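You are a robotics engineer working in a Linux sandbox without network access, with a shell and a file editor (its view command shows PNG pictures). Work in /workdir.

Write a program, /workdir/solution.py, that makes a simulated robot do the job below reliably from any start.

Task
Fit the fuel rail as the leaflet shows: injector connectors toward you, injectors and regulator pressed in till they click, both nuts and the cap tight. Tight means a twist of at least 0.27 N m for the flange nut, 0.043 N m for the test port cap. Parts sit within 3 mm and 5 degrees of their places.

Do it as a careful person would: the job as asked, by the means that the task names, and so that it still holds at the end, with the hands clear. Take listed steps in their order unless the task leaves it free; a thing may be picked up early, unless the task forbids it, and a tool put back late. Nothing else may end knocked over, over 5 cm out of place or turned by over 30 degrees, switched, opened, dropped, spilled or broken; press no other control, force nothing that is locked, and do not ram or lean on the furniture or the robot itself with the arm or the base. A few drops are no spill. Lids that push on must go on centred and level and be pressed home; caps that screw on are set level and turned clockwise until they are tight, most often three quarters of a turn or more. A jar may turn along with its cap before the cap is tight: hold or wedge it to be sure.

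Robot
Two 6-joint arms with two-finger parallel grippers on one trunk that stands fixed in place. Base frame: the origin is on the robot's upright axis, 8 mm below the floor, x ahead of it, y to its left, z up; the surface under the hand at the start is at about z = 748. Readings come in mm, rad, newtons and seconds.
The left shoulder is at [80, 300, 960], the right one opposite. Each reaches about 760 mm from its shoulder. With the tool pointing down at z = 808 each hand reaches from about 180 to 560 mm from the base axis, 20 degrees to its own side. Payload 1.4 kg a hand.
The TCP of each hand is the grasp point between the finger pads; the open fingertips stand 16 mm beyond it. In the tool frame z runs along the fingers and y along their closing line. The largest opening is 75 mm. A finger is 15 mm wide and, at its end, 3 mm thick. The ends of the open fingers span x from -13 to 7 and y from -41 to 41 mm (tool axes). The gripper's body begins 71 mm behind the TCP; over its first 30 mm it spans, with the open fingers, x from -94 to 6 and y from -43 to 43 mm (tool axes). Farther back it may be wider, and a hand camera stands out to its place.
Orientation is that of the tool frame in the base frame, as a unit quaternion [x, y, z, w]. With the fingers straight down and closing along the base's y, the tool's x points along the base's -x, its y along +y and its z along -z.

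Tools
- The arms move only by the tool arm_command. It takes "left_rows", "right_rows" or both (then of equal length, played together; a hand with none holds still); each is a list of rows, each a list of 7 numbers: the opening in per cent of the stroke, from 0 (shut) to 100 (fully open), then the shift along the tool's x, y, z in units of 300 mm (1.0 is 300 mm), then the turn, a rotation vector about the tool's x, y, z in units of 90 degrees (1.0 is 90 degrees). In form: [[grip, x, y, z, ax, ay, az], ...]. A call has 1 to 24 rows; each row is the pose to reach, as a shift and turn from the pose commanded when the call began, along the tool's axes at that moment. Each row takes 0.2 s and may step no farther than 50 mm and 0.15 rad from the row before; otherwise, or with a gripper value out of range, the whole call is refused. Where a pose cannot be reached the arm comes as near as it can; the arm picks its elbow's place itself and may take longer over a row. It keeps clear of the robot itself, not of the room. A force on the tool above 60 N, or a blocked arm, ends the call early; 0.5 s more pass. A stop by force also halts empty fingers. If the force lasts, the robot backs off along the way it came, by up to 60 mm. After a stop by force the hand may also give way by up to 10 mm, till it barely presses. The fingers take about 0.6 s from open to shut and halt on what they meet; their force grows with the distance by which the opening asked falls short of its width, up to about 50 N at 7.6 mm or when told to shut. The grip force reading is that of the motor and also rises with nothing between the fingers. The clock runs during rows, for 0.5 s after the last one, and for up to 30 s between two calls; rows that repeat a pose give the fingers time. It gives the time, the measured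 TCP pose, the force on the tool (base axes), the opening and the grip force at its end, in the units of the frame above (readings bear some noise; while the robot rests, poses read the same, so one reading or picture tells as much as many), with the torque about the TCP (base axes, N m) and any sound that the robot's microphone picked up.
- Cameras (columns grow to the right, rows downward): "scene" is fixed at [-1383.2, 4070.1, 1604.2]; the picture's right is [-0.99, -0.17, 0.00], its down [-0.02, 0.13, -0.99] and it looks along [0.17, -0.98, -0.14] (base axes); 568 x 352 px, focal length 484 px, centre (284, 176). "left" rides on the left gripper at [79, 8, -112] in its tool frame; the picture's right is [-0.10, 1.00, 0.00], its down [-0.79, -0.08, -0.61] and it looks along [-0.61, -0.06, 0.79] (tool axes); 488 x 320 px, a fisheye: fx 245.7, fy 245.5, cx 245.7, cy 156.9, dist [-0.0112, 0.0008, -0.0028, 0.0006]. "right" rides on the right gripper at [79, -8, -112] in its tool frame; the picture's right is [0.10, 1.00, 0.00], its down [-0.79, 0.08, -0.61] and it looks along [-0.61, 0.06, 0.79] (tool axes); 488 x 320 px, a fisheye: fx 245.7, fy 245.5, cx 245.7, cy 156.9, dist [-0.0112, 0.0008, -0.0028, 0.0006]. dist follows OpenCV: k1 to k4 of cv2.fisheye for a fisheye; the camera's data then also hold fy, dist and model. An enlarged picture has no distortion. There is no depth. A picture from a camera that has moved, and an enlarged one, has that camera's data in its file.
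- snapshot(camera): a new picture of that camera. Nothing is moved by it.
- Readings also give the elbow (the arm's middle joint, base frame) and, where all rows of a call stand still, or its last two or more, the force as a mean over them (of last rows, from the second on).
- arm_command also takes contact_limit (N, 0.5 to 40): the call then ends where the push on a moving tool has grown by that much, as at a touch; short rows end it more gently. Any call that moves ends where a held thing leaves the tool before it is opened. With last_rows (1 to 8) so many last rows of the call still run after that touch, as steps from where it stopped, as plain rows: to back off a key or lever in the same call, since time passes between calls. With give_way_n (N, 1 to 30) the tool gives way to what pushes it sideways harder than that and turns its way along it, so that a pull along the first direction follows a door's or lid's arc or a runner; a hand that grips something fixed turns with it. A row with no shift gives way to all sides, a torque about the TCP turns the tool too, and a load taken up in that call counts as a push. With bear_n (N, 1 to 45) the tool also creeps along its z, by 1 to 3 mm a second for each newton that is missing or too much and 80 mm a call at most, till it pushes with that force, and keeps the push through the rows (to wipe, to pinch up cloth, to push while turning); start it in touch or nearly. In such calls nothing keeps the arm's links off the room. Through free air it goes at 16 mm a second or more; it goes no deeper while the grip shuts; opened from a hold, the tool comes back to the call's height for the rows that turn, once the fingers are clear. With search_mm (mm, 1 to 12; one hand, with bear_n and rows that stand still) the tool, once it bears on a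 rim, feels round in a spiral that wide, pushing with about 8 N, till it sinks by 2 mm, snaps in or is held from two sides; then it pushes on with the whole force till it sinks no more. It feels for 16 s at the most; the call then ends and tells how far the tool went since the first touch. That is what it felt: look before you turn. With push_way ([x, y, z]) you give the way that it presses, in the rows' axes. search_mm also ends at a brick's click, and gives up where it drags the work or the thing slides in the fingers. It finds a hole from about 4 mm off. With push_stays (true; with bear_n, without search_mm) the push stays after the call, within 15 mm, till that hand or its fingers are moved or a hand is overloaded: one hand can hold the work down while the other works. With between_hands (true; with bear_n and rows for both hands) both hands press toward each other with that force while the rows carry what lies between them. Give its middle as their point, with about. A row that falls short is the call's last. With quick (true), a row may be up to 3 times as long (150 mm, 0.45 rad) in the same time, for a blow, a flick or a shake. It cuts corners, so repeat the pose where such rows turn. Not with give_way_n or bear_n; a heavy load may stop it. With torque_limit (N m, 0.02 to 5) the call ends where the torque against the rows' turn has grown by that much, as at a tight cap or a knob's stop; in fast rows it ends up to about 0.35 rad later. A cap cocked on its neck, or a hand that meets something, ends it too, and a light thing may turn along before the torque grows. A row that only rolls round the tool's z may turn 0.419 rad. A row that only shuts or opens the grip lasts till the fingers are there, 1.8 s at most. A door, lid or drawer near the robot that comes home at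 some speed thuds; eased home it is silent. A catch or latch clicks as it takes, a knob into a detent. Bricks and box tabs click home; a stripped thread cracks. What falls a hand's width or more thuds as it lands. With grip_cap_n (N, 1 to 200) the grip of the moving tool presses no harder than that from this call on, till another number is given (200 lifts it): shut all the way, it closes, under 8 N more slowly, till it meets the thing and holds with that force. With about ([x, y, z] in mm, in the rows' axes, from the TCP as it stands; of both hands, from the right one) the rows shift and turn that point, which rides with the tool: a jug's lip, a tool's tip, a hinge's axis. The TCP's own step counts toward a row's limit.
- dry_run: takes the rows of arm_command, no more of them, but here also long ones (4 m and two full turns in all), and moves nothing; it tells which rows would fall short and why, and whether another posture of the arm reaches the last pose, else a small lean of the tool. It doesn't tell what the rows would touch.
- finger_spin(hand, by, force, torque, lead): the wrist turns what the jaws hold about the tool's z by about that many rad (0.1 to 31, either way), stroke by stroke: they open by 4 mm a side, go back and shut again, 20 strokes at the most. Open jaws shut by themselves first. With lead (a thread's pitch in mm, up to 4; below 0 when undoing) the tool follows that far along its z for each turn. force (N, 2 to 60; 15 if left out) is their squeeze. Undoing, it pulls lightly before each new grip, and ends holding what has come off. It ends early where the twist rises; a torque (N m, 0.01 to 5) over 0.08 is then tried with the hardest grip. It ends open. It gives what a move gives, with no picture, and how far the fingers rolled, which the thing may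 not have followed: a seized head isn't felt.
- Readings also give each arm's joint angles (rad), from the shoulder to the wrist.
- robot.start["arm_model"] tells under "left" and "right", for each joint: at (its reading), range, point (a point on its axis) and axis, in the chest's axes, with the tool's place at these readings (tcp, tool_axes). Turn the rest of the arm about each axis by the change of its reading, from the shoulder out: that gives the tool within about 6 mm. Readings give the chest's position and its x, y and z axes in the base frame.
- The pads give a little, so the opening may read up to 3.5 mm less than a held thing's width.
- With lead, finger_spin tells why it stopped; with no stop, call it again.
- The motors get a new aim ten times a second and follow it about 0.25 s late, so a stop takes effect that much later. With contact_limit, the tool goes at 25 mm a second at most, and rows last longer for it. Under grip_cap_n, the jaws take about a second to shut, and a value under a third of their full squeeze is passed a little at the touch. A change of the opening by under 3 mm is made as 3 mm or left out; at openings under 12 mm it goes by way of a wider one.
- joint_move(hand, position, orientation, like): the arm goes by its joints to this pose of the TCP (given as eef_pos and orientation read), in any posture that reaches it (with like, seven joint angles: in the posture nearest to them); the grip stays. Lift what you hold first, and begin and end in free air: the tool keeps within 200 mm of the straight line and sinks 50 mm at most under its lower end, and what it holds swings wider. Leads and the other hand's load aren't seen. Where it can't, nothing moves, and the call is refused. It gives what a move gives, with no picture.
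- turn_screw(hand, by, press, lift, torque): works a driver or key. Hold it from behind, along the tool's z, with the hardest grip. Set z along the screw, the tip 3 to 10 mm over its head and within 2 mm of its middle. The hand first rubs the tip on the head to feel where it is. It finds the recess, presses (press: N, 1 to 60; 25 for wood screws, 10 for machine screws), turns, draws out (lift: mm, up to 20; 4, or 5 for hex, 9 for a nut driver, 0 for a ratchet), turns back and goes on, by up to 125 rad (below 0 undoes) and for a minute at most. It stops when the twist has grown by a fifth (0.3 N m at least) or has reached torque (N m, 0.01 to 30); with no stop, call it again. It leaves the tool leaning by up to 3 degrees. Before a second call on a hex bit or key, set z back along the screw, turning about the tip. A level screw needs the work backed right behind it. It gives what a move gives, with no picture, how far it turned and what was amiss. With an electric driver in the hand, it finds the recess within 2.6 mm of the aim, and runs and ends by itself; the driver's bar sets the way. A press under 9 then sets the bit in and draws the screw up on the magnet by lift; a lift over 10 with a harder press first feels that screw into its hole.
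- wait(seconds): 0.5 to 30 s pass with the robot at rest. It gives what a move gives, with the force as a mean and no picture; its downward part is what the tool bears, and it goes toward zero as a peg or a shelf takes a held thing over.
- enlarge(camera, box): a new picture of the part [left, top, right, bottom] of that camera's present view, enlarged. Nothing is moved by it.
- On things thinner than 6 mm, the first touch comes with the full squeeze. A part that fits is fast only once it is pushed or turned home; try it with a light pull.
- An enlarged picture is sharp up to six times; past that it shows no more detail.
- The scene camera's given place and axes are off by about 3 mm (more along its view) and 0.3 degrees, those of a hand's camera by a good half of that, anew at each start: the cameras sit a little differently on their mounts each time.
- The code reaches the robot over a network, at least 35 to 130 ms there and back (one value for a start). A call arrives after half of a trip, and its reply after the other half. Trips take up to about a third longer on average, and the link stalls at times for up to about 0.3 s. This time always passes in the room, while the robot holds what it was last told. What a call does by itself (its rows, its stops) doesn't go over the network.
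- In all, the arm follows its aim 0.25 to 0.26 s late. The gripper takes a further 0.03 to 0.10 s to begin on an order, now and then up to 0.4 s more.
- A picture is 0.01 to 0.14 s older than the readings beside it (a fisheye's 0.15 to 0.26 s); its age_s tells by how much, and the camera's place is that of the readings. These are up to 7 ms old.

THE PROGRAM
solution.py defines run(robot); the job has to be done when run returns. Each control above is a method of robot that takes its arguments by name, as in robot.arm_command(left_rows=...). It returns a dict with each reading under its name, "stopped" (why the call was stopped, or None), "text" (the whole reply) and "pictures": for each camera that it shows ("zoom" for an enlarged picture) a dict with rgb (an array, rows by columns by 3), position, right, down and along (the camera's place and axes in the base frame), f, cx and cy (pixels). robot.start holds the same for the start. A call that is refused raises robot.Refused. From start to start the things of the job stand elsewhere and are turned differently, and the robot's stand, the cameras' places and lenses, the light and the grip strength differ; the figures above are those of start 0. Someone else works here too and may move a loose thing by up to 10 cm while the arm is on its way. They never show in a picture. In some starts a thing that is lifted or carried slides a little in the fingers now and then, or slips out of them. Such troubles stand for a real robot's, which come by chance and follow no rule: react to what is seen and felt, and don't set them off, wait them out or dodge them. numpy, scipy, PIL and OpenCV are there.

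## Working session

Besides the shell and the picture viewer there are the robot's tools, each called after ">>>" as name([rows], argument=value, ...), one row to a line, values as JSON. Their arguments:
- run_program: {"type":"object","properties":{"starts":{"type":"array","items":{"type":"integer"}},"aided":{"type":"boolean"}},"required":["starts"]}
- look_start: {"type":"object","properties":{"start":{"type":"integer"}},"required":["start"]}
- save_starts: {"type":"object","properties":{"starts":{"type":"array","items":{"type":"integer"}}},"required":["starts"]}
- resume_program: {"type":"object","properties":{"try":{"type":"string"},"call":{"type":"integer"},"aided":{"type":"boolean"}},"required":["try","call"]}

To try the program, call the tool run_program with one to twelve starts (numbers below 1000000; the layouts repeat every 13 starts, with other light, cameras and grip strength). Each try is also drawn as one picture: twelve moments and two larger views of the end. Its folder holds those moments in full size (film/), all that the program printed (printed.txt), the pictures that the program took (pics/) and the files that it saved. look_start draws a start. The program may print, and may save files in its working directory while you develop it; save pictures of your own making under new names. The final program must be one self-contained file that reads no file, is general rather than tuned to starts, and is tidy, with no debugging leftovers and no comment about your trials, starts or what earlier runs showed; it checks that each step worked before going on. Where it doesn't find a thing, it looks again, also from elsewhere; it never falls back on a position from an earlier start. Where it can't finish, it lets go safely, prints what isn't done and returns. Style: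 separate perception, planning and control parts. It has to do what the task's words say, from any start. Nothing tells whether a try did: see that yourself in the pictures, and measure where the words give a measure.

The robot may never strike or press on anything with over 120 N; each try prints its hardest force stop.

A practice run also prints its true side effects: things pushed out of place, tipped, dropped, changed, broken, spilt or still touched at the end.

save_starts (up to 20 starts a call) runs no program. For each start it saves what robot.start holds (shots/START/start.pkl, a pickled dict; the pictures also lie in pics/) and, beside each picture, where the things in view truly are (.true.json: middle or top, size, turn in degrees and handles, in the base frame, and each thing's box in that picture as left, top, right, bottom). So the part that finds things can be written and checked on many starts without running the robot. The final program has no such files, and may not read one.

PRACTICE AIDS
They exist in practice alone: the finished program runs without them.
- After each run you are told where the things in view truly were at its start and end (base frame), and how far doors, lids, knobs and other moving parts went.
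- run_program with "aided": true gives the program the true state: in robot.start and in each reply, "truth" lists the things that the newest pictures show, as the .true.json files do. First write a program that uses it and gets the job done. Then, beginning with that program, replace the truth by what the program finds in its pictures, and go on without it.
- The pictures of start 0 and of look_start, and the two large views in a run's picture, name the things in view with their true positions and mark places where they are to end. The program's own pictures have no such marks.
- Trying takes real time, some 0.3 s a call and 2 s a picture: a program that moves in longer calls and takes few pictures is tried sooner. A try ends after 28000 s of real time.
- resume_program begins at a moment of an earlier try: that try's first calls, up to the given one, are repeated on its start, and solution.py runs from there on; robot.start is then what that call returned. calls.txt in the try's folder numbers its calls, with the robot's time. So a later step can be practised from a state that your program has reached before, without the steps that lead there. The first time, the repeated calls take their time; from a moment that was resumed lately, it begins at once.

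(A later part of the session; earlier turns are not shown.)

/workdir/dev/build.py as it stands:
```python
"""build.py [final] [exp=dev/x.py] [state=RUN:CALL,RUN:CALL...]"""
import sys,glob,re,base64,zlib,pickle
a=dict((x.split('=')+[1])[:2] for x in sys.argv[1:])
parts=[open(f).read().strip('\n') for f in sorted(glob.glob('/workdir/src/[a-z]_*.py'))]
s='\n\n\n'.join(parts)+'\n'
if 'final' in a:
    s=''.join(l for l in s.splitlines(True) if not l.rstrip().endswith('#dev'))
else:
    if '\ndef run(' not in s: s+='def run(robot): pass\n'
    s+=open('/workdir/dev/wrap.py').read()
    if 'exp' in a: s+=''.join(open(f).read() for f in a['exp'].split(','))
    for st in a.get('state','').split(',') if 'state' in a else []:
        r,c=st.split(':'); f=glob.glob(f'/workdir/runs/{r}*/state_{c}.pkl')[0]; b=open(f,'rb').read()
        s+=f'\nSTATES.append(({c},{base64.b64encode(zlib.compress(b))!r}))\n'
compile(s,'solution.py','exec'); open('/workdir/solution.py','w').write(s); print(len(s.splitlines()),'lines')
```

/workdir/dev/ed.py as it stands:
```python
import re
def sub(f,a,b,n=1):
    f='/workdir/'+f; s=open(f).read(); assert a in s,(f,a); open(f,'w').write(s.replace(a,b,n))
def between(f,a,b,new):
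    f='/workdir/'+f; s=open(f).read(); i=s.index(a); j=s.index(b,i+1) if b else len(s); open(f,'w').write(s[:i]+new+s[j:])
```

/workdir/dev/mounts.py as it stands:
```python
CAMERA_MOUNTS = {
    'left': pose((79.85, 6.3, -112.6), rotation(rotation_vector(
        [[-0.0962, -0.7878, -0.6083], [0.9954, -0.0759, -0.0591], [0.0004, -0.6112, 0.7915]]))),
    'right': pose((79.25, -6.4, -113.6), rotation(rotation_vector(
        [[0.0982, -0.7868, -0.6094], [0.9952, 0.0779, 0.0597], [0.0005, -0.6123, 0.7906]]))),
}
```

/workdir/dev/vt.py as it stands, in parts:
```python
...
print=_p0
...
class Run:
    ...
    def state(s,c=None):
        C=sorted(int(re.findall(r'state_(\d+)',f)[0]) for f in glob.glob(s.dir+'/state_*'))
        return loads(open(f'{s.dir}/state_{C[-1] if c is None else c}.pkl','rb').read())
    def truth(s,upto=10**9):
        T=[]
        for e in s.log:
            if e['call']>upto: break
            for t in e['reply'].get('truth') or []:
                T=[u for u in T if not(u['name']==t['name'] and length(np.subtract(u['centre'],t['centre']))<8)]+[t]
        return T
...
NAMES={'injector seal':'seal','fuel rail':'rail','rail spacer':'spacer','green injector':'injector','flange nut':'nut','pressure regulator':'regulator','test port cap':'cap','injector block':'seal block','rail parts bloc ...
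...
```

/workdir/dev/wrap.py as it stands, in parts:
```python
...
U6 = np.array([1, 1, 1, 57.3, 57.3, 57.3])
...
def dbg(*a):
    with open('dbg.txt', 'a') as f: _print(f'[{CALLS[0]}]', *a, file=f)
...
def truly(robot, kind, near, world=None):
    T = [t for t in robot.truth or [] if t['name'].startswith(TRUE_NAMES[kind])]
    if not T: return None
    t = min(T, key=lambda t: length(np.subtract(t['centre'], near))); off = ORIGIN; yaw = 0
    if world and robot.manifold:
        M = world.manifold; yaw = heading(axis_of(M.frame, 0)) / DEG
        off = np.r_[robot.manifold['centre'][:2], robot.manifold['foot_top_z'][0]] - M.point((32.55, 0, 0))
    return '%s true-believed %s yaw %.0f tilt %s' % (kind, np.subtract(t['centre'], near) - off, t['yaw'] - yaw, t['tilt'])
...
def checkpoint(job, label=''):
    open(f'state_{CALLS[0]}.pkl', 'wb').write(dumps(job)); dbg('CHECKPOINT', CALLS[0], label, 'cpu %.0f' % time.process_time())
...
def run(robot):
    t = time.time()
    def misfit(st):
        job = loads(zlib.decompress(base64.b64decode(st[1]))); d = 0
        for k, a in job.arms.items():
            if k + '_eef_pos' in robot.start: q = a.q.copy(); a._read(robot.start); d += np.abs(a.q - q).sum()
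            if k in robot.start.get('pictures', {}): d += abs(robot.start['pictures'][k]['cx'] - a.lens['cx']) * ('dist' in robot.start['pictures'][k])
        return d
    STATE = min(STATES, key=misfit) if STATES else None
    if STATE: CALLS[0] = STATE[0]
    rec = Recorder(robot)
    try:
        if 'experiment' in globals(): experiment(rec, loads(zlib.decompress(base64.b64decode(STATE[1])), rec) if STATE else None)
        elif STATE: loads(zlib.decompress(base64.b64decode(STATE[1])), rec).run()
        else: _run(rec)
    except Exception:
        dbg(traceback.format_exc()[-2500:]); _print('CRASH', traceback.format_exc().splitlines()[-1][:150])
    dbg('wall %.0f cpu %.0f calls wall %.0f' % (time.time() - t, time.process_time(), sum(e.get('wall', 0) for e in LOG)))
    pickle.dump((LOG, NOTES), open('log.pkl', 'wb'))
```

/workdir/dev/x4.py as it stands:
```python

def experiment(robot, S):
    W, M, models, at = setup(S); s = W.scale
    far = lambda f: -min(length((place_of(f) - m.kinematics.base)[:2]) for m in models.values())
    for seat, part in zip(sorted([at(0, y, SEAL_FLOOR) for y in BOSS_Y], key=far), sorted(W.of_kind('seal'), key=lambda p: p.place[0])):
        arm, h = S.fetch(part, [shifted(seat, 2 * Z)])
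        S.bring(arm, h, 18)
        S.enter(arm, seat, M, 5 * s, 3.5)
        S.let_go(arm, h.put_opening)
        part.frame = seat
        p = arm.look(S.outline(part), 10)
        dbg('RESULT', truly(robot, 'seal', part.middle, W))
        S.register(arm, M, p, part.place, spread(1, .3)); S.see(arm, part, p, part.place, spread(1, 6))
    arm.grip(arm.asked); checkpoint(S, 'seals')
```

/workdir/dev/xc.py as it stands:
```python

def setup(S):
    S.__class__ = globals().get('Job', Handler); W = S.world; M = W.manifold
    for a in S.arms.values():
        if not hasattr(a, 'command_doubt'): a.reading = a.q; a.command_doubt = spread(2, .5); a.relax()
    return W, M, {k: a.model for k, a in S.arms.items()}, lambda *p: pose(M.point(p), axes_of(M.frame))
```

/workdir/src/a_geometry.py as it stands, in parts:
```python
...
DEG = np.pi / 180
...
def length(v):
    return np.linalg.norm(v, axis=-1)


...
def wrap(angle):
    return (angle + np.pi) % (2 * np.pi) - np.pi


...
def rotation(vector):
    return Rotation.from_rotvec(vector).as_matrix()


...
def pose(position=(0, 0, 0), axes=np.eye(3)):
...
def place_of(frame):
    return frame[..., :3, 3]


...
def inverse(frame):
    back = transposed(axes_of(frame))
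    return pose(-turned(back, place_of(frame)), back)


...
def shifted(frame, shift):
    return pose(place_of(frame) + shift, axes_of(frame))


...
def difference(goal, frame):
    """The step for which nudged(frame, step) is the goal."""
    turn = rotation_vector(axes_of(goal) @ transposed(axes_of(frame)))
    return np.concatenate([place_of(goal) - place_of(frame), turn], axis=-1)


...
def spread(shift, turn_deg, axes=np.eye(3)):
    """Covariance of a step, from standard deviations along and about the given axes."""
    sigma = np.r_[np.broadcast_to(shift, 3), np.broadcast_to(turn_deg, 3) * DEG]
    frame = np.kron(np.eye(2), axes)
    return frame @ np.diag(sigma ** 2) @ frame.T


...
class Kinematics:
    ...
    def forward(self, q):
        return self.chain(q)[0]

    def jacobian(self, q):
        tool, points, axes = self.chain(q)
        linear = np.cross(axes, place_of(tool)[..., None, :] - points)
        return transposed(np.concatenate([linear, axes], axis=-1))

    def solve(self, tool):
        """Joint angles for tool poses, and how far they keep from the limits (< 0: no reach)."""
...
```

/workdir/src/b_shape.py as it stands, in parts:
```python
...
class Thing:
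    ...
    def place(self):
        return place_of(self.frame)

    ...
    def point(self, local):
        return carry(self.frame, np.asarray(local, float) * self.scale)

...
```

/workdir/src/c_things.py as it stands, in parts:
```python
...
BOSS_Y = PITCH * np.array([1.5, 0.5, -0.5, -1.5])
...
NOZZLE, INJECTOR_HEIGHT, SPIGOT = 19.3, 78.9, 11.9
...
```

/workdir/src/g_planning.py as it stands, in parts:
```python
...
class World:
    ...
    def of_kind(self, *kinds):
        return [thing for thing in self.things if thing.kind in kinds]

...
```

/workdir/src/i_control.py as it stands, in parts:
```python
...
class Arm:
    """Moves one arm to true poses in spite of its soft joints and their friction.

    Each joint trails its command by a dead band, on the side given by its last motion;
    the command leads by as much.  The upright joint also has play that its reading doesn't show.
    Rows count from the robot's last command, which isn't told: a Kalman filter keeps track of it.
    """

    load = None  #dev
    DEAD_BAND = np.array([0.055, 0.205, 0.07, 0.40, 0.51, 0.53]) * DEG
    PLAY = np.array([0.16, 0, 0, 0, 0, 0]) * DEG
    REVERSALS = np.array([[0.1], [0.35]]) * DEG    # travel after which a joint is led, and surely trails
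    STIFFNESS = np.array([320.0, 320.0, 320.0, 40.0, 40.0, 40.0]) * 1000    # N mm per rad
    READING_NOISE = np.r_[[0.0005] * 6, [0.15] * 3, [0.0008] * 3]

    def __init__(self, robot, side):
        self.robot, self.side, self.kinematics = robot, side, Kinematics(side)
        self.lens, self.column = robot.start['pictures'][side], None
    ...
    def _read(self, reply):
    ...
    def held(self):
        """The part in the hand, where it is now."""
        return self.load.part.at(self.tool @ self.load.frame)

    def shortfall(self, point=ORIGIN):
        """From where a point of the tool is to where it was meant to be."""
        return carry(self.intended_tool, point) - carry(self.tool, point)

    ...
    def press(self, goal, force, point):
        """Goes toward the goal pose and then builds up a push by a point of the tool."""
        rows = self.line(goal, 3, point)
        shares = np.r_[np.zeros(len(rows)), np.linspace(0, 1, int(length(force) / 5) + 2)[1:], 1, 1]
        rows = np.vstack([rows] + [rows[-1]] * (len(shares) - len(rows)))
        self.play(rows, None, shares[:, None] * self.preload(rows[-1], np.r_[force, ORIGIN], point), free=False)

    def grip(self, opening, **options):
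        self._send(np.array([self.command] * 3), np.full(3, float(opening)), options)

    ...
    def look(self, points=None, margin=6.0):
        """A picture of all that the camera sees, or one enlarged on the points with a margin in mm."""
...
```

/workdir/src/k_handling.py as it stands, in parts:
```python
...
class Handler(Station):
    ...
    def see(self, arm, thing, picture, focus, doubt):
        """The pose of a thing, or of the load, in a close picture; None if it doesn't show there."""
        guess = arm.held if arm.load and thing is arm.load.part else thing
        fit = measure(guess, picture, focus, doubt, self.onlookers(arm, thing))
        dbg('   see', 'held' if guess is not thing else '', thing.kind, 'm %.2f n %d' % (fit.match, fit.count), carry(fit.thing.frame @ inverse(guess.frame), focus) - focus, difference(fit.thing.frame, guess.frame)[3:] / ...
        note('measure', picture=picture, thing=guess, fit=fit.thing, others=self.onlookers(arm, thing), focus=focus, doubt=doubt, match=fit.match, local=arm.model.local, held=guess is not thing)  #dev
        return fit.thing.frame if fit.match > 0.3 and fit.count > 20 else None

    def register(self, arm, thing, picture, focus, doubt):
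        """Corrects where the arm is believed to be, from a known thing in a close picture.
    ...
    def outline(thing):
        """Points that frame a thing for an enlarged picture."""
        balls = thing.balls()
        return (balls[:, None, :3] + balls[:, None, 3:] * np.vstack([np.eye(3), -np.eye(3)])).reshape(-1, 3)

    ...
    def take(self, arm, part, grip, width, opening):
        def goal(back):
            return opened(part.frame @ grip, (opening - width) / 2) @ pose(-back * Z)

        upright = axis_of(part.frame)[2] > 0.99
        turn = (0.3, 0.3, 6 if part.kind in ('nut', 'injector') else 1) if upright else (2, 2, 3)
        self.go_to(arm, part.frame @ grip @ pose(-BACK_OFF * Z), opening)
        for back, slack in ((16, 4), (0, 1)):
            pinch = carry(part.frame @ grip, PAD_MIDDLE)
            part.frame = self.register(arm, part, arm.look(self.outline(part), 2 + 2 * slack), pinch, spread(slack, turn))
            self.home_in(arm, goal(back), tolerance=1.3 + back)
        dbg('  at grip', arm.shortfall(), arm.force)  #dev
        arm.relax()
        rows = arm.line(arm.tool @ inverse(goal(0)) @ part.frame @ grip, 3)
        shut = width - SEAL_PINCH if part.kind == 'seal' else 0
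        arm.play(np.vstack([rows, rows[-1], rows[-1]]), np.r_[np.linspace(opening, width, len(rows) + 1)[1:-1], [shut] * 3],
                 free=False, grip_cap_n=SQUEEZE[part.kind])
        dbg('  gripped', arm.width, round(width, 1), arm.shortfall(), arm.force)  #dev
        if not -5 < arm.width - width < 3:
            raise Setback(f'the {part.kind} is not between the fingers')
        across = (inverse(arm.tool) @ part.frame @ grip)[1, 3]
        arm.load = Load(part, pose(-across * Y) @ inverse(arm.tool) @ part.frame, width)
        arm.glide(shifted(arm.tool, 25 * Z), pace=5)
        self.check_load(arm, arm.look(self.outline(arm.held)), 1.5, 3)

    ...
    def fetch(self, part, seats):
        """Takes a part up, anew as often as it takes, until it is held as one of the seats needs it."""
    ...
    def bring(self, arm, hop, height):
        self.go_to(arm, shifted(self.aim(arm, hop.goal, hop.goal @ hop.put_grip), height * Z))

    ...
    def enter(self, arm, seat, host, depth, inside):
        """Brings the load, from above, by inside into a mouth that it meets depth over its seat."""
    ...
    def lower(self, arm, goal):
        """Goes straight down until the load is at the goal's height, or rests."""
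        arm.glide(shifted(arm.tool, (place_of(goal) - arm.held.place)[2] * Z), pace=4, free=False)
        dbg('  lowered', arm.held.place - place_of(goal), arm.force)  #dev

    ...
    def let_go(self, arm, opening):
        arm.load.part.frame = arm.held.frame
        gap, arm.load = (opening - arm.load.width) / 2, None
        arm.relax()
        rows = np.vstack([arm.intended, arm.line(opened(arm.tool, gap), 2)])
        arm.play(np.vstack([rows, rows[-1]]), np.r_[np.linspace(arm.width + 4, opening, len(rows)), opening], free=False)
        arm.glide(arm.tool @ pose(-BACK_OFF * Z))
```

```bash
cd /workdir && cut -c1-150 runs/030*/dbg.txt
```

```text
[148]  plan seal 1.69 L(10/0>9/0)
[150]    see  seal m 0.77 n 347 [ 0.39  0.94 -2.66] [ 0.    0.02 -0.  ] short [-0.6   0.24 -2.83]
[152]    see  seal m 0.77 n 428 [ 0.65 -0.63  0.21] [-0.05  0.04  0.01] short [0.94 0.02 2.38]
[153]   at grip [ 0.65  0.21 -0.28] [-2.2 -0.3  1.7]
[154]   gripped 19.4 20.9 [-0.16 -0.06 -0.16] [0.77 0.53 0.86]
[156]    see held seal m 0.63 n 333 [ 0.69 -0.3  -1.1 ] [ 0.17  0.07 -0.  ] short [-0.09 -0.13  1.81]
[159]    see held seal m 0.69 n 333 [-0.12 -0.04 -0.38] [-0.03 -0.   -0.  ] short [ 0.36  0.63 -1.69]
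[159]    see  manifold m 0.68 n 477 [ 1.09 -0.76  0.11] [-0.04  0.05 -0.02] short [ 0.36  0.63 -1.69]
[161]    see held seal m 0.70 n 333 [-0.07 -0.13 -0.1 ] [-0.04  0.04  0.  ] short [0.13 0.13 0.03]
[161]    see  manifold m 0.78 n 325 [ 0.97 -0.38 -0.12] [-0.11 -0.08 -0.01] short [0.13 0.13 0.03]
[161]   over seal true-believed [ 3.12 -2.19  3.24] yaw 126 tilt 1
[162]   entered [-0.14  0.7  -3.76] wanted -3.5 [-5.8  5.8  0.3]
[165] RESULT seal true-believed [ 1.98 -1.06  1.61] yaw 135 tilt 14
[165]    see  manifold m 0.69 n 646 [-0.88  0.46  1.56] [ 0.09 -0.02  0.04] short [-0.24 -0.33  0.27]
[165]    see  seal m 0.77 n 391 [ 1.17  1.84 -0.67] [ 9.95 -8.1   0.01] short [-0.24 -0.33  0.27]
[165]  plan seal 1.79 L(29/0>29/0)
[168]    see  seal m 0.83 n 300 [ 3.86  0.57 -2.69] [-0.02  0.07  0.  ] short [-0.81  0.53 -0.49]
[170]    see  seal m 0.81 n 352 [-0.08  1.21 -0.62] [-0.02  0.06 -0.02] short [ 2.17 -0.25  0.06]
[171]   at grip [ 0.23 -0.15  0.34] [-3.2 -0.7  0.5]
[172]   gripped 17.7 20.9 [-1.56 -0.56 -0.97] [-1.92 -0.65  0.75]
[174]    see held seal m 0.56 n 258 [ 0.4  -0.91  1.72] [-0.04 -0.09  0.05] short [-0.4  -0.1   0.56]
[177]    see held seal m 0.53 n 252 [-0.09 -0.06 -0.07] [0.01 0.04 0.  ] short [ 0.62 -1.87 -0.74]
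[177]    see  manifold m 0.70 n 538 [ 2.04 -1.78  0.14] [ 0.06  0.17 -0.14] short [ 0.62 -1.87 -0.74]
[179]    see held seal m 0.54 n 255 [ 0.04 -0.07 -0.04] [0.01 0.07 0.  ] short [-0.51  1.01 -0.76]
[179]    see  manifold m 0.73 n 455 [ 0.01  0.64 -0.11] [0.07 0.15 0.12] short [-0.51  1.01 -0.76]
[179]   over seal true-believed [-0.57 -2.01 -0.62] yaw -114 tilt 1
[180]   entered [-1.13 -0.35 -1.17] wanted -3.5 [ 3.2 -6.3  6.1]
[182]    see held seal m 0.56 n 257 [-0.06 -0.2   0.04] [ 0.04 -0.01  0.01] short [ 0.87 -0.01  3.6 ]
[182]    see  manifold m 0.68 n 369 [ 0.63 -0.18  0.67] [ 0.06 -0.02 -0.06] short [ 0.87 -0.01  3.6 ]
[182]   over seal true-believed [ 0.53 -1.65 -0.56] yaw -114 tilt 1
[183]   entered [ 0.06 -1.78 -2.65] wanted -3.5 [-8.   7.3  2. ]
[186] RESULT seal true-believed [ 1.   -3.66  0.61] yaw -114 tilt 1
[186]    see  manifold m 0.62 n 619 [-0.4  -0.29  0.68] [-0.04 -0.01  0.05] short [-0.53  0.3   1.4 ]
[186]    see  seal m 0.79 n 364 [ 1.34 -0.47  1.27] [ 0.74  0.82 -0.  ] short [-0.53  0.3   1.4 ]
[186]  plan seal 1.43 L(0/0>0/0)
[189]    see  seal m 0.74 n 352 [ 2.76  0.47 -2.92] [-0.    0.03 -0.  ] short [-0.07 -0.18  0.08]
[191]    see  seal m 0.74 n 433 [-0.11  0.39  0.18] [-0.03 -0.   -0.  ] short [-0.18 -0.47 -0.99]
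[193]   at grip [ 0.09 -0.05  0.25] [-4.7 -0.9  1.2]
[194]   gripped 19.4 20.9 [-0.53 -0.03 -0.54] [-0.39 -0.15  0.43]
[196]    see held seal m 0.68 n 333 [ 0.76 -0.26 -0.46] [ 0.14 -0.07  0.  ] short [0.37 0.11 1.99]
[199]    see held seal m 0.69 n 334 [-0.08 -0.07 -0.27] [ 0.   -0.02  0.  ] short [-2.35  0.92 -0.75]
[199]    see  manifold m 0.76 n 294 [ 2.17 -0.73 -0.76] [-0.05 -0.01 -0.03] short [-2.35  0.92 -0.75]
[201]    see held seal m 0.68 n 334 [-0.1  -0.06 -0.15] [-0.01  0.01  0.  ] short [0.25 1.48 1.4 ]
[201]    see  manifold m 0.72 n 393 [ 0.21 -0.46  0.43] [-0.13  0.02 -0.03] short [0.25 1.48 1.4 ]
[201]   over seal true-believed [ 3.53 -1.31  3.2 ] yaw 141 tilt 1
[202]   entered [-0.56  0.13 -2.78] wanted -3.5 [ 1.  -1.2  1.7]
[205] RESULT seal true-believed [ 1.96 -2.45  0.61] yaw 141 tilt 8
[205]    see  manifold m 0.78 n 606 [-0.9  -0.06  0.71] [-0.05 -0.09 -0.01] short [ 0.65 -0.47  0.65]
[205]    see  seal m 0.71 n 433 [-0.07  0.29 -0.4 ] [ 5.35 -3.94  0.  ] short [ 0.65 -0.47  0.65]
[205]  plan seal 1.43 L(0/0>0/0)
[208]    see  seal m 0.74 n 352 [ 2.27  0.75 -2.32] [-0.01  0.02 -0.  ] short [ 0.15  2.19 -0.56]
[210]    see  seal m 0.72 n 434 [ 0.31  0.65 -0.12] [-0.03  0.   -0.01] short [ 0.74 -0.3  -0.26]
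[211]   at grip [0.04 0.57 0.41] [2.1 0.3 0.7]
[212]   gripped 17.5 20.9 [-2.43  0.05 -1.67] [-4.52 -0.02  0.65]
[214]    see held seal m 0.54 n 317 [ 3.45 -1.25  1.61] [-0.03 -0.06  0.04] short [0.6  0.03 1.4 ]
[216]    see held seal m 0.57 n 314 [ 0.02 -0.02 -0.14] [ 0.05 -0.01 -0.  ] short [-0.75  0.29 -2.03]
[216]    see  manifold m 0.75 n 265 [ 3.03  1.22 -1.5 ] [-0.17  0.06 -0.03] short [-0.75  0.29 -2.03]
[218]    see held seal m 0.55 n 317 [ 0.06 -0.02 -0.05] [ 0.05 -0.02 -0.  ] short [-0.59 -0.64 -0.65]
[218]    see  manifold m 0.78 n 437 [-0.37 -0.66 -0.34] [ 0.    0.02 -0.03] short [-0.59 -0.64 -0.65]
[218]   over seal true-believed [-0.11 -3.14  1.28] yaw -39 tilt 1
[219]   entered [-0.6  -1.08 -1.66] wanted -3.5 [-1.1  0.4  2. ]
[222] RESULT seal true-believed [-0.06 -3.85  1.61] yaw -43 tilt 15
[222]    see  manifold m 0.74 n 570 [-0.59  0.28  0.8 ] [ 0.08  0.06 -0.07] short [ 1.35 -0.33  1.89]
[222]    see  seal m 0.79 n 408 [-1.24 -1.35 -0.15] [-10.54  10.62  -0.  ] short [ 1.35 -0.33  1.89]
[223] CHECKPOINT 223 seals cpu 12
[223] wall 121 cpu 12 calls wall 110
```

```bash
cd /workdir && cat > dev/res.py <<'EOF'
"""res.py RUN : joint lag behind the integrated command"""
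exec(open('/workdir/dev/vt.py').read())
R=Run(sys.argv[1]); side=sys.argv[2]; S=R.state(); arm=S.arms[side]; kin=arm.kinematics
E=[e for e in R.log if e['name']=='arm_command' and side+'_rows' in e['kw']]
cmd=arm.command; out=[]
for e in E[::-1]:
    r=np.array(e['kw'][side+'_rows']); st=pose(r[:,1:4]*300,rotation(r[:,4:]*np.pi/2)); c0=cmd@inverse(st[-1]); path=kin.solve(np.concatenate([[c0],c0@st]))[0]
    arm._read(e['reply']); out.append((e['call'],len(r),(path[-1]-path[0])/DEG,(path[-1]-arm.reading)/DEG,difference(cmd,kin.forward(arm.reading))[:3],r[-1,0]*.75,arm.width)); cmd=c0
np.set_printoptions(formatter=dict(float=lambda v:'%5.2f'%v))
for o in out[::-1]: print(o[0],'%2d'%o[1],''.join('%5.1f'%v for v in np.clip(o[2],-9,9)),o[3],o[4],'%.1f %.1f'%o[5:])
EOF
python3 dev/res.py 030 left; python3 - <<'EOF'
import glob,json
for n in range(27):
    for f in glob.glob(f'/workdir/shots/{n}/pics/*.true.json'):
        d=json.load(open(f)); d=d if isinstance(d,list) else d.get('things',d)
        for t in d:
            if t['name'] not in('rail spacer', 'injector block', 'test port cap', 'leaflet', 'injector seal', 'flange nut', 'nut driver stand', 'fuel rail', 'nut driver', 'rail parts block', 'pressure regulator', 'green injector'): print(n,f[-20:],t['name'],t.get('centre'),t.get('size'))
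exec(open('/workdir/dev/vt.py').read())
for n in range(13,25):
    print(n,[(t['name'],t['centre'],t['size']) for t in Run(f'025_start{n}').truth() if t['name'] not in NAMES and t['name']!='nut driver'])
EOF
```

```text
149 13  -9.0  9.0  9.0 -9.0  3.4  9.0 [ 0.04  0.48  0.25 -0.66  0.17  0.72] [-0.07  1.18 -3.65] 38.9 38.9
151  8   0.9  3.1  2.9 -5.8 -1.0  0.7 [ 0.05  0.20 -0.04 -0.26 -0.64  0.42] [ 1.03 -1.12 -1.56] 38.9 38.9
153  6  -0.1  1.7  1.2 -2.9  0.7 -1.1 [ 0.19  0.49 -0.12 -0.40 -0.04 -0.49] [ 0.42  0.63 -2.62] 38.9 38.9
154  3  -0.1 -0.3  0.1  0.4 -0.3  0.5 [ 0.21  0.20 -0.02 -0.08 -0.31 -0.07] [-0.39  0.02 -1.17] 18.9 19.4
155 10   0.0 -3.6 -1.4  5.1 -0.0  0.1 [-0.14 -0.53  0.14  0.32 -0.25  0.00] [-0.40 -1.50  2.44] 18.9 19.4
157 18  -9.0  4.9 -9.0  9.0  3.6  9.0 [ 0.13  0.20  0.09 -0.61  0.43  0.93] [ 2.94  1.41 -1.43] 18.9 19.4
158 18  -9.0  9.0 -9.0  4.0  2.4  9.0 [ 0.16  0.29 -0.24  0.44  0.33  0.62] [ 0.79  2.32 -1.13] 18.9 19.4
160  6   0.0  1.2  0.6 -2.4  0.2  0.0 [ 0.14  0.29 -0.28 -0.20  0.30  0.60] [ 2.58  0.20 -0.76] 18.9 19.4
162  7   0.1  0.7  0.4 -1.1 -0.8  0.0 [ 0.06  0.43 -0.57 -0.08 -0.33  0.52] [ 1.30 -1.96 -1.45] 18.9 19.4
163  3  -0.1 -0.4  0.3  0.2  0.2 -0.5 [ 0.09 -0.05 -0.01  0.02 -0.11 -0.01] [ 0.35  0.38  0.35] 38.9 39.3
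164 10  -1.0 -1.8 -6.1  8.1  0.2 -1.3 [-0.03 -0.34 -0.02  0.20  0.03 -0.81] [-0.54  0.52  3.02] 38.9 39.3
166 17   9.0 -9.0  9.0 -6.0 -9.0 -9.0 [ 0.24 -0.24  0.12 -0.61 -0.54 -0.82] [ 1.36 -0.31  1.18] 38.9 39.3
167 17   9.0 -9.0  9.0 -9.0 -9.0 -9.0 [ 0.14 -0.29  0.58 -0.99 -0.54 -0.51] [ 0.67 -0.94  0.35] 38.9 39.3
169  8  -1.8  7.3 -1.5 -5.8  1.7 -1.3 [-0.22  0.42 -0.02 -1.04  0.49 -0.64] [ 2.76  0.62 -1.07] 38.9 39.3
171  7  -0.6  4.1 -1.0 -3.2  0.2 -0.5 [-0.11  0.24  0.12 -0.87  0.41 -0.52] [ 1.50  0.66 -0.87] 38.9 39.3
172  3   0.3 -0.1  0.0  0.4 -0.5  0.4 [ 0.09  0.20  0.18 -0.16 -0.11 -0.20] [-1.40 -0.32 -1.61] 18.9 17.7
173 10   0.0 -5.1 -1.6  6.4  0.0  0.1 [-0.03 -0.16 -0.17  0.61 -0.09 -0.10] [-0.68 -0.78  0.86] 18.9 17.7
175 16  -9.0  9.0 -9.0  9.0  9.0 -9.0 [-0.05  0.96 -1.14  1.22  0.57 -1.07] [-0.13  0.55 -2.87] 18.9 17.7
176 15  -9.0  9.0 -9.0 -0.8  5.9 -9.0 [-0.05  0.55 -0.57 -0.54 -0.40  0.35] [ 1.66 -3.49 -1.36] 18.9 17.7
178  6  -0.4  1.7 -0.4 -1.2  1.1 -1.1 [ 0.09  0.01  0.53 -0.94  0.30 -0.61] [ 1.89 -0.02 -1.72] 18.9 17.7
180  7   0.5 -0.3  1.8 -1.8 -1.0  0.7 [ 0.16  0.38 -0.47 -0.45 -0.44  0.11] [ 2.57 -1.87 -0.41] 18.9 17.7
181  4  -0.0 -0.1 -1.1  2.1  0.6  0.0 [ 0.19  0.38 -1.37  1.45  0.04  0.04] [ 1.24  1.65  2.23] 18.9 17.7
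183  6   0.1  0.7  0.3 -1.4 -0.7 -0.2 [ 0.23  0.17  0.14 -0.20 -0.56 -0.09] [ 0.26  0.66 -2.28] 18.9 17.7
184  3  -0.3  0.0 -0.6  0.4  0.6  0.0 [-0.12  0.38 -0.28 -0.75 -1.33 -0.54] [-1.05 -6.56 -1.47] 38.9 38.8
185 10  -1.1 -7.9  6.1  2.8  2.2 -0.8 [ 0.09 -0.33 -0.05  0.55  0.10 -0.48] [-0.39  1.50  2.68] 38.9 38.9
187 15   9.0 -9.0  5.7  9.0 -7.3  9.0 [-0.15  0.33 -1.12  0.95 -0.37  0.27] [ 0.18 -2.20  2.43] 38.9 38.9
188 15   9.0  1.6  9.0 -9.0 -5.0  9.0 [-0.03  0.19  0.17 -0.59 -0.45  0.43] [ 1.27 -1.06 -2.36] 38.9 38.9
190  8  -0.4  3.1  1.2 -4.2  1.1 -0.8 [-0.14  0.35  0.14 -0.59  0.44 -0.38] [ 0.53  0.10 -3.00] 38.9 38.9
192  7   0.2  1.7  1.0 -2.7 -0.6  0.5 [-0.07  0.49  0.04 -0.30 -0.09  0.11] [-0.44 -0.71 -3.56] 38.9 38.9
193  3  -0.0  0.0 -0.0  0.8  0.1 -0.0 [-0.05  0.17  0.22  0.13 -0.03  0.10] [-2.40 -0.62 -1.68] 38.9 38.9
194  3   0.0 -0.1 -0.2 -0.2 -0.1 -0.2 [ 0.03  0.21  0.00  0.00 -0.11 -0.07] [-0.70 -0.29 -1.41] 18.9 19.4
195 10   0.0 -2.9 -1.6  4.5 -0.0 -0.0 [ 0.07 -0.32 -0.17  0.56 -0.09 -0.09] [-0.50  0.07  2.97] 18.9 19.4
197 17  -9.0 -4.8 -9.0  9.0  0.5  9.0 [-0.01  0.24 -0.17 -0.45  0.12  0.96] [ 3.15 -0.35 -1.02] 18.9 19.4
198 17  -9.0  8.8 -3.7 -5.5  0.1  9.0 [ 0.07 -0.01  0.39 -0.38  0.21  0.51] [ 0.54  1.02 -1.43] 18.9 19.4
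200  6   0.0  1.2  0.8 -1.8 -1.0  0.2 [ 0.12 -0.05  0.18 -0.18 -0.43  0.56] [-0.00 -0.37 -0.70] 18.9 19.4
202  6  -0.1  0.6  0.5 -1.1  1.0 -0.6 [ 0.11  0.34 -0.16 -0.20  0.25 -0.06] [ 1.55  0.93 -1.72] 18.9 19.4
203  3  -0.2 -0.5  0.3  0.2 -0.4  0.1 [ 0.13 -0.33  0.21 -0.07 -0.06  0.13] [ 0.45  0.75  1.62] 38.9 39.3
204 10  -0.0 -2.4 -5.2  7.9 -0.1 -0.1 [ 0.03 -0.26 -0.25  0.55 -0.15 -0.08] [-0.66  0.28  3.00] 38.9 39.3
206 16   9.0  3.9 -9.0  8.4 -0.3 -9.0 [ 0.03  0.34  0.06 -0.67 -0.40 -1.29] [ 0.79 -1.65 -3.31] 38.9 39.3
207 16   9.0  4.2  7.5 -9.0 -0.3 -9.0 [ 0.26  0.59 -0.44 -0.01 -0.34 -0.51] [ 0.56  0.69 -2.86] 38.9 39.3
209  8   0.1  2.6  1.3 -3.8  1.0  0.8 [ 0.06  0.38 -0.11 -0.38  0.37  0.22] [ 1.00  1.83 -2.56] 38.9 39.3
211  7  -0.1  1.5  1.0 -2.5 -0.5  0.1 [ 0.10 -0.04  0.53 -0.80 -0.05  0.30] [ 0.53  0.87 -2.10] 38.9 39.3
212  3  -0.1  0.1 -0.5  0.8 -0.1 -0.2 [ 0.06  0.15  0.29  0.13 -0.11  0.15] [-2.62  0.02 -2.09] 18.9 17.5
213 10   0.0 -2.3 -2.5  4.4 -0.1 -0.1 [ 0.02 -0.23 -0.28  0.57 -0.15 -0.02] [-0.26 -0.32  3.05] 18.9 17.5
215 21  -9.0 -9.0  9.0 -4.4 -0.9 -9.0 [-0.13  0.07  0.64 -0.85 -0.23 -0.71] [-0.24 -1.88 -3.07] 18.9 17.5
217  6   0.6  1.6  0.5 -2.0  1.1  0.8 [-0.02  0.22  0.28 -0.54  0.48  0.02] [ 0.46  1.19 -3.11] 18.9 17.5
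219  8  -0.5  0.6  0.9 -1.4 -1.1 -0.7 [ 0.06  0.28  0.43 -0.94 -0.38 -0.47] [ 0.82 -1.10 -3.67] 18.9 17.5
220  3   0.1 -0.3 -0.3  0.8  0.4  0.5 [ 0.03  0.10 -0.15  0.03  0.01 -0.08] [ 0.63  0.09 -0.10] 38.9 38.4
221 10   0.0 -3.1 -4.3  7.6 -0.0  0.1 [-0.01 -0.16 -0.52  0.67 -0.00  0.03] [ 0.12 -0.09  3.39] 38.9 38.4
223  3   0.0  0.0  0.0  0.0  0.0  0.0 [-0.01 -0.15 -0.52  0.67 -0.00  0.03] [ 0.11 -0.08  3.33] 38.9 38.4
13 [('copper paste tub', [944.0, 464.0, 793.0], [87.0, 87.0, 90.0])]
14 [('copper paste tub', [872.0, 230.0, 789.0], [97.0, 97.0, 100.0]), ('small parts block', [465.0, 837.0, 754.0], [200.0, 143.0, 32.0])]
15 []
16 [('small parts block', [480.0, 1007.0, 748.0], [209.0, 149.0, 33.0]), ('copper paste tub', [918.0, 423.0, 777.0], [88.0, 88.0, 91.0])]
17 [('copper paste tub', [953.0, 485.0, 791.0], [89.0, 89.0, 92.0])]
18 [('copper paste tub', [977.0, 481.0, 780.0], [94.0, 94.0, 97.0])]
19 []
20 [('copper paste tub', [918.0, 516.0, 785.0], [88.0, 88.0, 90.0])]
21 [('copper paste tub', [952.0, 334.0, 786.0], [89.0, 89.0, 92.0]), ('small parts block', [537.0, 936.0, 757.0], [205.0, 146.0, 33.0])]
22 [('copper paste tub', [858.0, 572.0, 785.0], [96.0, 96.0, 99.0]), ('small parts block', [373.0, 1119.0, 751.0], [206.0, 147.0, 33.0])]
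23 []
24 [('copper paste tub', [930.0, 541.0, 787.0], [87.0, 87.0, 90.0])]
```

```bash
cd /workdir && cat > /tmp/e.py <<'EOF'
exec(open('/workdir/dev/ed.py').read())
sub('src/i_control.py',"[0.055, 0.205, 0.07, 0.40, 0.51, 0.53]","[0.06, 0.29, 0.14, 0.48, 0.45, 0.48]")
sub('src/k_handling.py',"np.r_[np.linspace(opening, width, len(rows) + 1)[1:-1], [shut] * 3]","np.r_[np.linspace(opening, width + 2, len(rows) + 1)[1:-1], [shut] * 3]")
open('/workdir/dev/x6.py','w').write('''
def experiment(robot, S):
    W, M, models, at = setup(S); s = W.scale
    seats = [at(0, y, 57.7) for y in BOSS_Y]
    todo = [p for p in W.of_kind('injector') if min(length(p.place - place_of(f)) for f in seats) > 8]
    seats = [f for f in seats if min(length(p.place - place_of(f)) for p in W.of_kind('injector')) > 8]
    for part in sorted(todo, key=lambda p: p.place[0]):
        seat = seats.pop()
        arm, h = S.fetch(part, [seat])
        S.bring(arm, h, NOZZLE * s + 14)
        checkpoint(S, 'above')
        S.enter(arm, seat, M, NOZZLE * s, 7)
        S.lower(arm, shifted(seat, 3 * Z))
        for f in (8, 16, 24, 32, 40):
            arm.press(shifted(arm.tool, (place_of(seat) - arm.held.place)[2] * Z) if f == 8 else arm.intended_tool, -f * Z, place_of(arm.load.frame))
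            dbg('  press', f, arm.held.place - place_of(seat), arm.force, arm.width)
            if 'click' in arm.text: break
        S.let_go(arm, h.put_opening)
        part.frame = seat
        p = arm.look(S.outline(part), 10)
        dbg('RESULT', truly(robot, 'injector', part.middle, W), truly(robot, 'seal', part.point((0, 0, 13.85)), W))
        S.register(arm, M, p, part.place, spread(1, .3)); S.see(arm, part, p, part.place, spread(1, 3))
        arm.grip(arm.asked); checkpoint(S, 'inj')
''')
EOF
python3 /tmp/e.py; python3 dev/build.py exp=dev/xc.py,dev/x6.py state=030:223
```

```text
2557 lines
```

>>> resume_program(try="030_start22", call=223, aided=true)

```text
start 22: the program ran to its end; ended at 582 s after 34 calls; force stops 0; side effects: fr injector0 is still touched; picture: runs/031_start22/film.png
truly, at the start (base frame, mm): injector seal middle [334.0, 389.0, 765.0], turned -104.0 degrees; injector seal middle [389.0, 375.0, 765.0], turned -104.0 degrees; injector seal middle [444.0, 362.0, 765.0], turned -104.0 degrees; injector seal middle [498.0, 348.0, 765.0], turned -104.0 degrees; fuel rail middle [358.0, 47.0, 757.0], turned -83.0 degrees; rail spacer middle [445.0, -245.0, 766.0], turned -84.0 degrees; rail spacer middle [501.0, -240.0, 766.0], turned -84.0 degrees; green injector middle [291.0, 458.0, 744.0], turned -171.0 degrees; green injector middle [606.0, 213.0, 744.0], turned -24.0 degrees; green injector middle [481.0, 238.0, 745.0], turned 83.0 degrees; green injector middle [353.0, 498.0, 744.0], turned 121.0 degrees; flange nut middle [451.0, -305.0, 758.0], turned -84.0 degrees; flange nut middle [507.0, -300.0, 758.0], turned -84.0 degrees; pressure regulator middle [569.0, -160.0, 752.0], turned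 -55.0 degrees; test port cap middle [568.0, -293.0, 761.0], turned -84.0 degrees; nut driver middle [464.0, -421.0, 804.0], turned -109.0 degrees
truly, at the end (base frame, mm): injector seal middle [479.0, -5.0, 804.0], turned 135.0 degrees; injector seal middle [486.0, -87.0, 803.0], turned -115.0 degrees; injector seal middle [471.0, 73.0, 803.0], turned 141.0 degrees; injector seal middle [461.0, 151.0, 804.0], turned -43.0 degrees; fuel rail middle [358.0, 47.0, 757.0], turned -83.0 degrees; rail spacer middle [445.0, -245.0, 766.0], turned -84.0 degrees; rail spacer middle [501.0, -240.0, 766.0], turned -84.0 degrees; green injector middle [478.0, -87.0, 826.0], turned -83.0 degrees; green injector middle [606.0, 213.0, 744.0], turned -24.0 degrees; green injector middle [481.0, 238.0, 745.0], turned 83.0 degrees; green injector middle [353.0, 498.0, 744.0], turned 121.0 degrees; flange nut middle [451.0, -305.0, 758.0], turned -84.0 degrees; flange nut middle [507.0, -300.0, 758.0], turned -84.0 degrees; pressure regulator middle [569.0, -160.0, 752.0], turned -55.0 degrees; test port cap middle [568.0, -293.0, 761.0], turned -84.0 degrees; rail parts block middle [533.0, -267.0, 748.0], turned -84.0 degrees
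CRASH TypeError: 'numpy.ndarray' object is not callable
```

```bash
cd /workdir && cut -c1-250 runs/031*/dbg.txt | sed 's/ short.*//'
```

```text
[223]  plan injector 4.12 Lw22@0,28(3/3>5/5)ly337,366 Rw16@0,72(50/5>39/0)
[226]    see  injector m 0.77 n 476 [ 2.54 -0.48 -1.87] [-0.55  1.14 -0.46]
[228]    see  injector m 0.74 n 540 [-0.39  0.7  -0.62] [-0.21  0.57  0.43]
[231]   at grip [ 1.59  0.13 -0.06] [0.8 0.6 1.7]
[232]   gripped 18.4 19.6 [-0.59 -0.56 -0.35] [-1.54 -1.06  0.57]
[234]    see held injector m 0.74 n 485 [-0.07  0.83 -0.15] [ 0.   -0.3  -0.89]
[238]   lowered [ 0.45 -0.13  0.7 ] [1.9 1.6 7.2]
[240]  plan injector 2.64 Rw16@0,72(50/5>39/0)
[244]    see  injector m 0.81 n 314 [-0.08 -1.18  5.06] [-0.14 -0.55  0.59]
[246]    see  injector m 0.85 n 293 [-2.01  0.99  0.17] [0.18 0.35 0.41]
[247]   at grip [ 0.38  0.19 -1.15] [-3.6 -9.1  1.9]
[248]   gripped 11.7 13.7 [-0.07  0.22  0.66] [-3.81 -8.26  3.32]
[250]    see held injector m 0.82 n 220 [0.45 0.47 0.18] [-0.25 -0.64 -1.01]
[252] CHECKPOINT 252 above cpu 5
[253]    see held injector m 0.80 n 219 [-0.01 -0.07 -0.09] [ 0.64  0.17 -0.12]
[253]    see  manifold m 0.82 n 241 [ 0.46  0.32 -0.12] [0.04 0.1  0.01]
[255]    see held injector m 0.80 n 218 [ 0.01  0.01 -0.1 ] [-0.01 -0.03 -0.08]
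[255]    see  manifold m 0.85 n 247 [ 0.3  -0.23 -0.14] [0.03 0.09 0.01]
[255]   over injector true-believed [ 0.29 -2.69 -3.63] yaw -83 tilt 1
[256]   entered [ 0.18  0.79 -6.15] wanted -7 [-2.   0.9  1.1]
[257]   lowered [-0.17  0.75  1.32] [-3.6 -0.4  2.4]
[257] Traceback (most recent call last):
  File "solution.py", line 2520, in run
    if 'experiment' in globals(): experiment(rec, loads(zlib.decompress(base64.b64decode(STATE[1])), rec) if STATE else None)
                                  ~~~~~~~~~~^^^^^^^^^^^^^^^^^^^^^^^^^^^^^^^^^^^^^^^^^^^^^^^^^^^^^^^^^^^^^^^^^^^^^^^^^^^^^^^^^
  File "solution.py", line 2547, in experiment
    arm.press(shifted(arm.tool, (place_of(seat) - arm.held.place)[2] * Z) if f == 8 else arm.intended_tool, -f * Z, place_of(arm.load.frame))
    ~~~~~~~~~^^^^^^^^^^^^^^^^^^^^^^^^^^^^^^^^^^^^^^^^^^^^^^^^^^^^^^^^^^^^^^^^^^^^^^^^^^^^^^^^^^^^^^^^^^^^^^^^^^^^^^^^^^^^^^^^^^^^^^^^^^^^^^^^
  File "solution.py", line 2027, in press
    self.play(rows, None, shares[:, None] * self.preload(rows[-1], np.r_[force, ORIGIN], point), free=False)
                                            ~~~~~~~~~~~~^^^^^^^^^^^^^^^^^^^^^^^^^^^^^^^^^^^^^^^
TypeError: 'numpy.ndarray' object is not callable

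[257] wall 56 cpu 6 calls wall 50
```

```bash
cd /workdir && cat > /tmp/e.py <<'EOF'
exec(open('/workdir/dev/ed.py').read())
sub('dev/xc.py',"    for a in S.arms.values():\n","    for a in S.arms.values():\n        a.__dict__.pop('preload', 0)\n")
sub('dev/wrap.py',"dbg(traceback.format_exc()[-2500:])","dbg('\\n'.join(l for l in traceback.format_exc().splitlines() if not set(l) <= set(' ~^'))[-900:])")
sub('src/k_handling.py',", 'short', arm.shortfall())  #dev\n        note",")  #dev\n        note")
EOF
python3 /tmp/e.py; python3 dev/build.py exp=dev/xc.py,dev/x6.py state=030:223
```

```text
2558 lines
```

>>> resume_program(try="030_start22", call=223, aided=true)

```text
start 22: the program ran to its end; ended at 592 s after 38 calls; force stops 0; side effects: fr injector0 is still touched; picture: runs/032_start22/film.png
truly, at the start (base frame, mm): injector seal middle [334.0, 389.0, 765.0], turned -104.0 degrees; injector seal middle [389.0, 375.0, 765.0], turned -104.0 degrees; injector seal middle [444.0, 362.0, 765.0], turned -104.0 degrees; injector seal middle [498.0, 348.0, 765.0], turned -104.0 degrees; fuel rail middle [358.0, 47.0, 757.0], turned -83.0 degrees; rail spacer middle [445.0, -245.0, 766.0], turned -84.0 degrees; rail spacer middle [501.0, -240.0, 766.0], turned -84.0 degrees; green injector middle [291.0, 458.0, 744.0], turned -171.0 degrees; green injector middle [606.0, 213.0, 744.0], turned -24.0 degrees; green injector middle [481.0, 238.0, 745.0], turned 83.0 degrees; green injector middle [353.0, 498.0, 744.0], turned 121.0 degrees; flange nut middle [451.0, -305.0, 758.0], turned -84.0 degrees; flange nut middle [507.0, -300.0, 758.0], turned -84.0 degrees; pressure regulator middle [569.0, -160.0, 752.0], turned -55.0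 degrees; test port cap middle [568.0, -293.0, 761.0], turned -84.0 degrees; nut driver middle [464.0, -421.0, 804.0], turned -109.0 degrees
truly, at the end (base frame, mm): injector seal middle [479.0, -5.0, 804.0], turned 135.0 degrees; injector seal middle [486.0, -87.0, 802.0], turned -115.0 degrees; injector seal middle [471.0, 73.0, 803.0], turned 141.0 degrees; injector seal middle [461.0, 151.0, 804.0], turned -43.0 degrees; fuel rail middle [358.0, 47.0, 757.0], turned -83.0 degrees; green injector middle [478.0, -87.0, 825.0], turned -83.0 degrees; green injector middle [606.0, 213.0, 744.0], turned -24.0 degrees; green injector middle [481.0, 238.0, 745.0], turned 83.0 degrees; green injector middle [353.0, 498.0, 744.0], turned 121.0 degrees; pressure regulator middle [569.0, -160.0, 752.0], turned -55.0 degrees; rail parts block middle [533.0, -267.0, 748.0], turned -84.0 degrees; leaflet middle [788.0, 22.0, 870.0], turned -81.0 degrees; injector block middle [408.0, 336.0, 748.0], turned -104.0 degrees; nut driver middle [464.0, -421.0, 804.0], turned -109.0 degrees; nut driver stand middle [464.0, -421.0, 751.0], turned -109.0 degrees
CRASH Refused: row 1 steps farther than a row can; nothing moved
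```

```bash
cd /workdir && cut -c1-250 runs/032*/dbg.txt | grep -v " see "
```

```text
[223]  plan injector 4.12 Lw22@0,28(3/3>5/5)ly337,366 Rw16@0,72(50/5>39/0)
[229]   at grip [0.68 0.41 0.51] [ 0.3 -0.5  2.3]
[230]   gripped 18.4 19.6 [-0.37  0.16 -0.34] [-0.96 -0.17  0.04]
[236]   lowered [-0.26 -0.19  1.04] [-3.5  0.9  8.3]
[238]  plan injector 2.63 Rw16@0,72(50/5>39/0)
[245]   at grip [-0.4  -0.58 -0.69] [-3.9 -9.   2.4]
[246]   gripped 11.7 13.7 [ 0.12  0.35 -0.46] [-3.34 -7.99  2.21]
[250] CHECKPOINT 250 above cpu 5
[253]   over injector true-believed [ 0.47 -2.38 -3.37] yaw -83 tilt 1
[254]   entered [ 0.18 -0.57 -8.85] wanted -7 [-4.4 -0.3  0.8]
[255]   lowered [ 0.01 -0.68  1.  ] [-2.3  0.2  1.7]
[256]   press 8 [-2.    3.13  2.24] [-0.46 -1.89  8.  ] 11.7
[257]   press 16 [-2.97  6.01  0.76] [-0.48 -2.24 12.06] 11.7
[258] TEXT None ['heard: snap']
[258]   press 24 [-4.15  5.6  -1.17] [-2.92 -5.32 16.4 ] 11.7
[259]   press 32 [-5.57  6.7  -2.72] [-0.13 -7.76 22.74] 11.7
[260]   press 40 [-8.21  7.02 -4.84] [-1.48 -8.38 25.63] 11.7
[260] s(zlib.decompress(base64.b64decode(STATE[1])), rec) if STATE else None)
  File "solution.py", line 2551, in experiment
    S.let_go(arm, h.put_opening)
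  File "solution.py", line 2427, in let_go
    arm.play(np.vstack([rows, rows[-1]]), np.r_[np.linspace(arm.width + 4, opening, len(rows)), opening], free=False)
  File "solution.py", line 1983, in play
    self._send(np.array([self._lead(path[row], preloads[row]) for row in rows]), openings[rows], options)
  File "solution.py", line 1956, in _send
    reply = self.robot.arm_command(**{self.side + '_rows': rows.round(7).tolist()}, **options)
  File "solution.py", line 2470, in call
    r = getattr(s.robot, name)(**kw)
Refused: row 1 steps farther than a row can; nothing moved
[260] wall 65 cpu 6 calls wall 59
```

```bash
cd /workdir && cat > dev/pr.py <<'EOF'
"""pr.py RUN statecall side from to"""
exec(open('/workdir/dev/vt.py').read())
R=Run(sys.argv[1]); c0=int(sys.argv[2]); side=sys.argv[3]; S=R.state(c0); arm=S.arms[side]; kin=arm.kinematics; cmd=arm.command; q0=None
np.set_printoptions(formatter=dict(float=lambda v:'%5.1f'%v))
for e in R.log:
    if e['call']>c0 and e['name']=='arm_command' and side+'_rows' in e['kw']:
        r=np.array(e['kw'][side+'_rows']); cmd=cmd@pose(r[-1,1:4]*300,rotation(r[-1,4:]*np.pi/2)); arm._read(e['reply'])
        if int(sys.argv[4])<=e['call']<=int(sys.argv[5]):
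            q0=arm.reading if q0 is None else q0
            print(e['call'],'lag',(kin.solve(cmd)[0]-arm.reading)/DEG,'tau',-np.r_[arm.force,arm.torque*1000]@kin.jacobian(arm.q)/1000,'dq',(arm.reading-q0)/DEG,'\n     dT',difference(kin.forward(arm.reading),kin.forward(q0))*U6,'F',arm.force,arm.torque)
print(arm.q, np.r_[0,0,-1,0,0,0]@kin.jacobian(arm.q))
EOF
python3 dev/pr.py 032 250 right 255 260
```

```text
255 lag [ -0.1   0.3   0.4  -0.9   0.1  -0.1] tau [ -0.6   0.5  -0.3  -0.4  -0.2   0.1] dq [  0.0   0.0   0.0   0.0   0.0   0.0] 
     dT [  0.0   0.0   0.0   0.0   0.0   0.0] F [ -2.3   0.2   1.7] [ -0.1   0.1   0.0]
256 lag [  0.1   1.0  -0.1  -0.2  -3.1   0.1] tau [  0.7   3.4   1.7  -0.1  -0.9   0.0] dq [ -0.2   0.4   0.6  -0.8   1.4  -0.0] 
     dT [ -0.6   0.5  -1.9   1.3   0.4  -0.2] F [ -0.5  -1.9   8.0] [ -0.1  -0.0   0.0]
257 lag [  0.2   1.2  -0.1   0.6  -6.0   0.1] tau [  0.8   5.2   2.6  -0.1  -1.5   0.1] dq [ -0.3   0.8   1.0  -1.5   2.5  -0.0] 
     dT [ -1.0   1.7  -3.6   2.4   0.6  -0.3] F [ -0.5  -2.2  12.1] [ -0.0  -0.0   0.0]
258 lag [  0.3   1.4   0.5   0.3  -8.0   0.3] tau [  1.7   6.8   2.9  -0.5  -2.0   0.2] dq [ -0.4   1.3   0.7  -1.1   2.8  -0.2] 
     dT [ -1.4   1.0  -5.5   2.7   1.2  -0.3] F [ -2.9  -5.3  16.4] [  0.0  -0.1  -0.0]
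259 lag [  0.6   1.3   1.0   0.4 -10.8   0.3] tau [  3.3   9.7   4.9  -0.1  -2.6   0.1] dq [ -0.7   1.9   0.6  -1.0   3.9  -0.2] 
     dT [ -1.8   0.9  -7.2   3.7   1.9  -0.6] F [ -0.1  -7.8  22.7] [ -0.0  -0.0   0.0]
260 lag [  0.6   1.7   1.1   0.4 -12.9   0.2] tau [  3.3  10.9   5.2  -0.3  -3.0   0.3] dq [ -0.7   2.2   0.8  -0.9   4.3  -0.1] 
     dT [ -3.4   0.8  -9.4   4.0   2.7  -0.7] F [ -1.5  -8.4  25.6] [  0.0  -0.1  -0.0]
[  0.1   0.9  -0.2   0.9   0.8   1.7] [  0.0 430.4 227.2  -0.8 -147.7   4.1]
```

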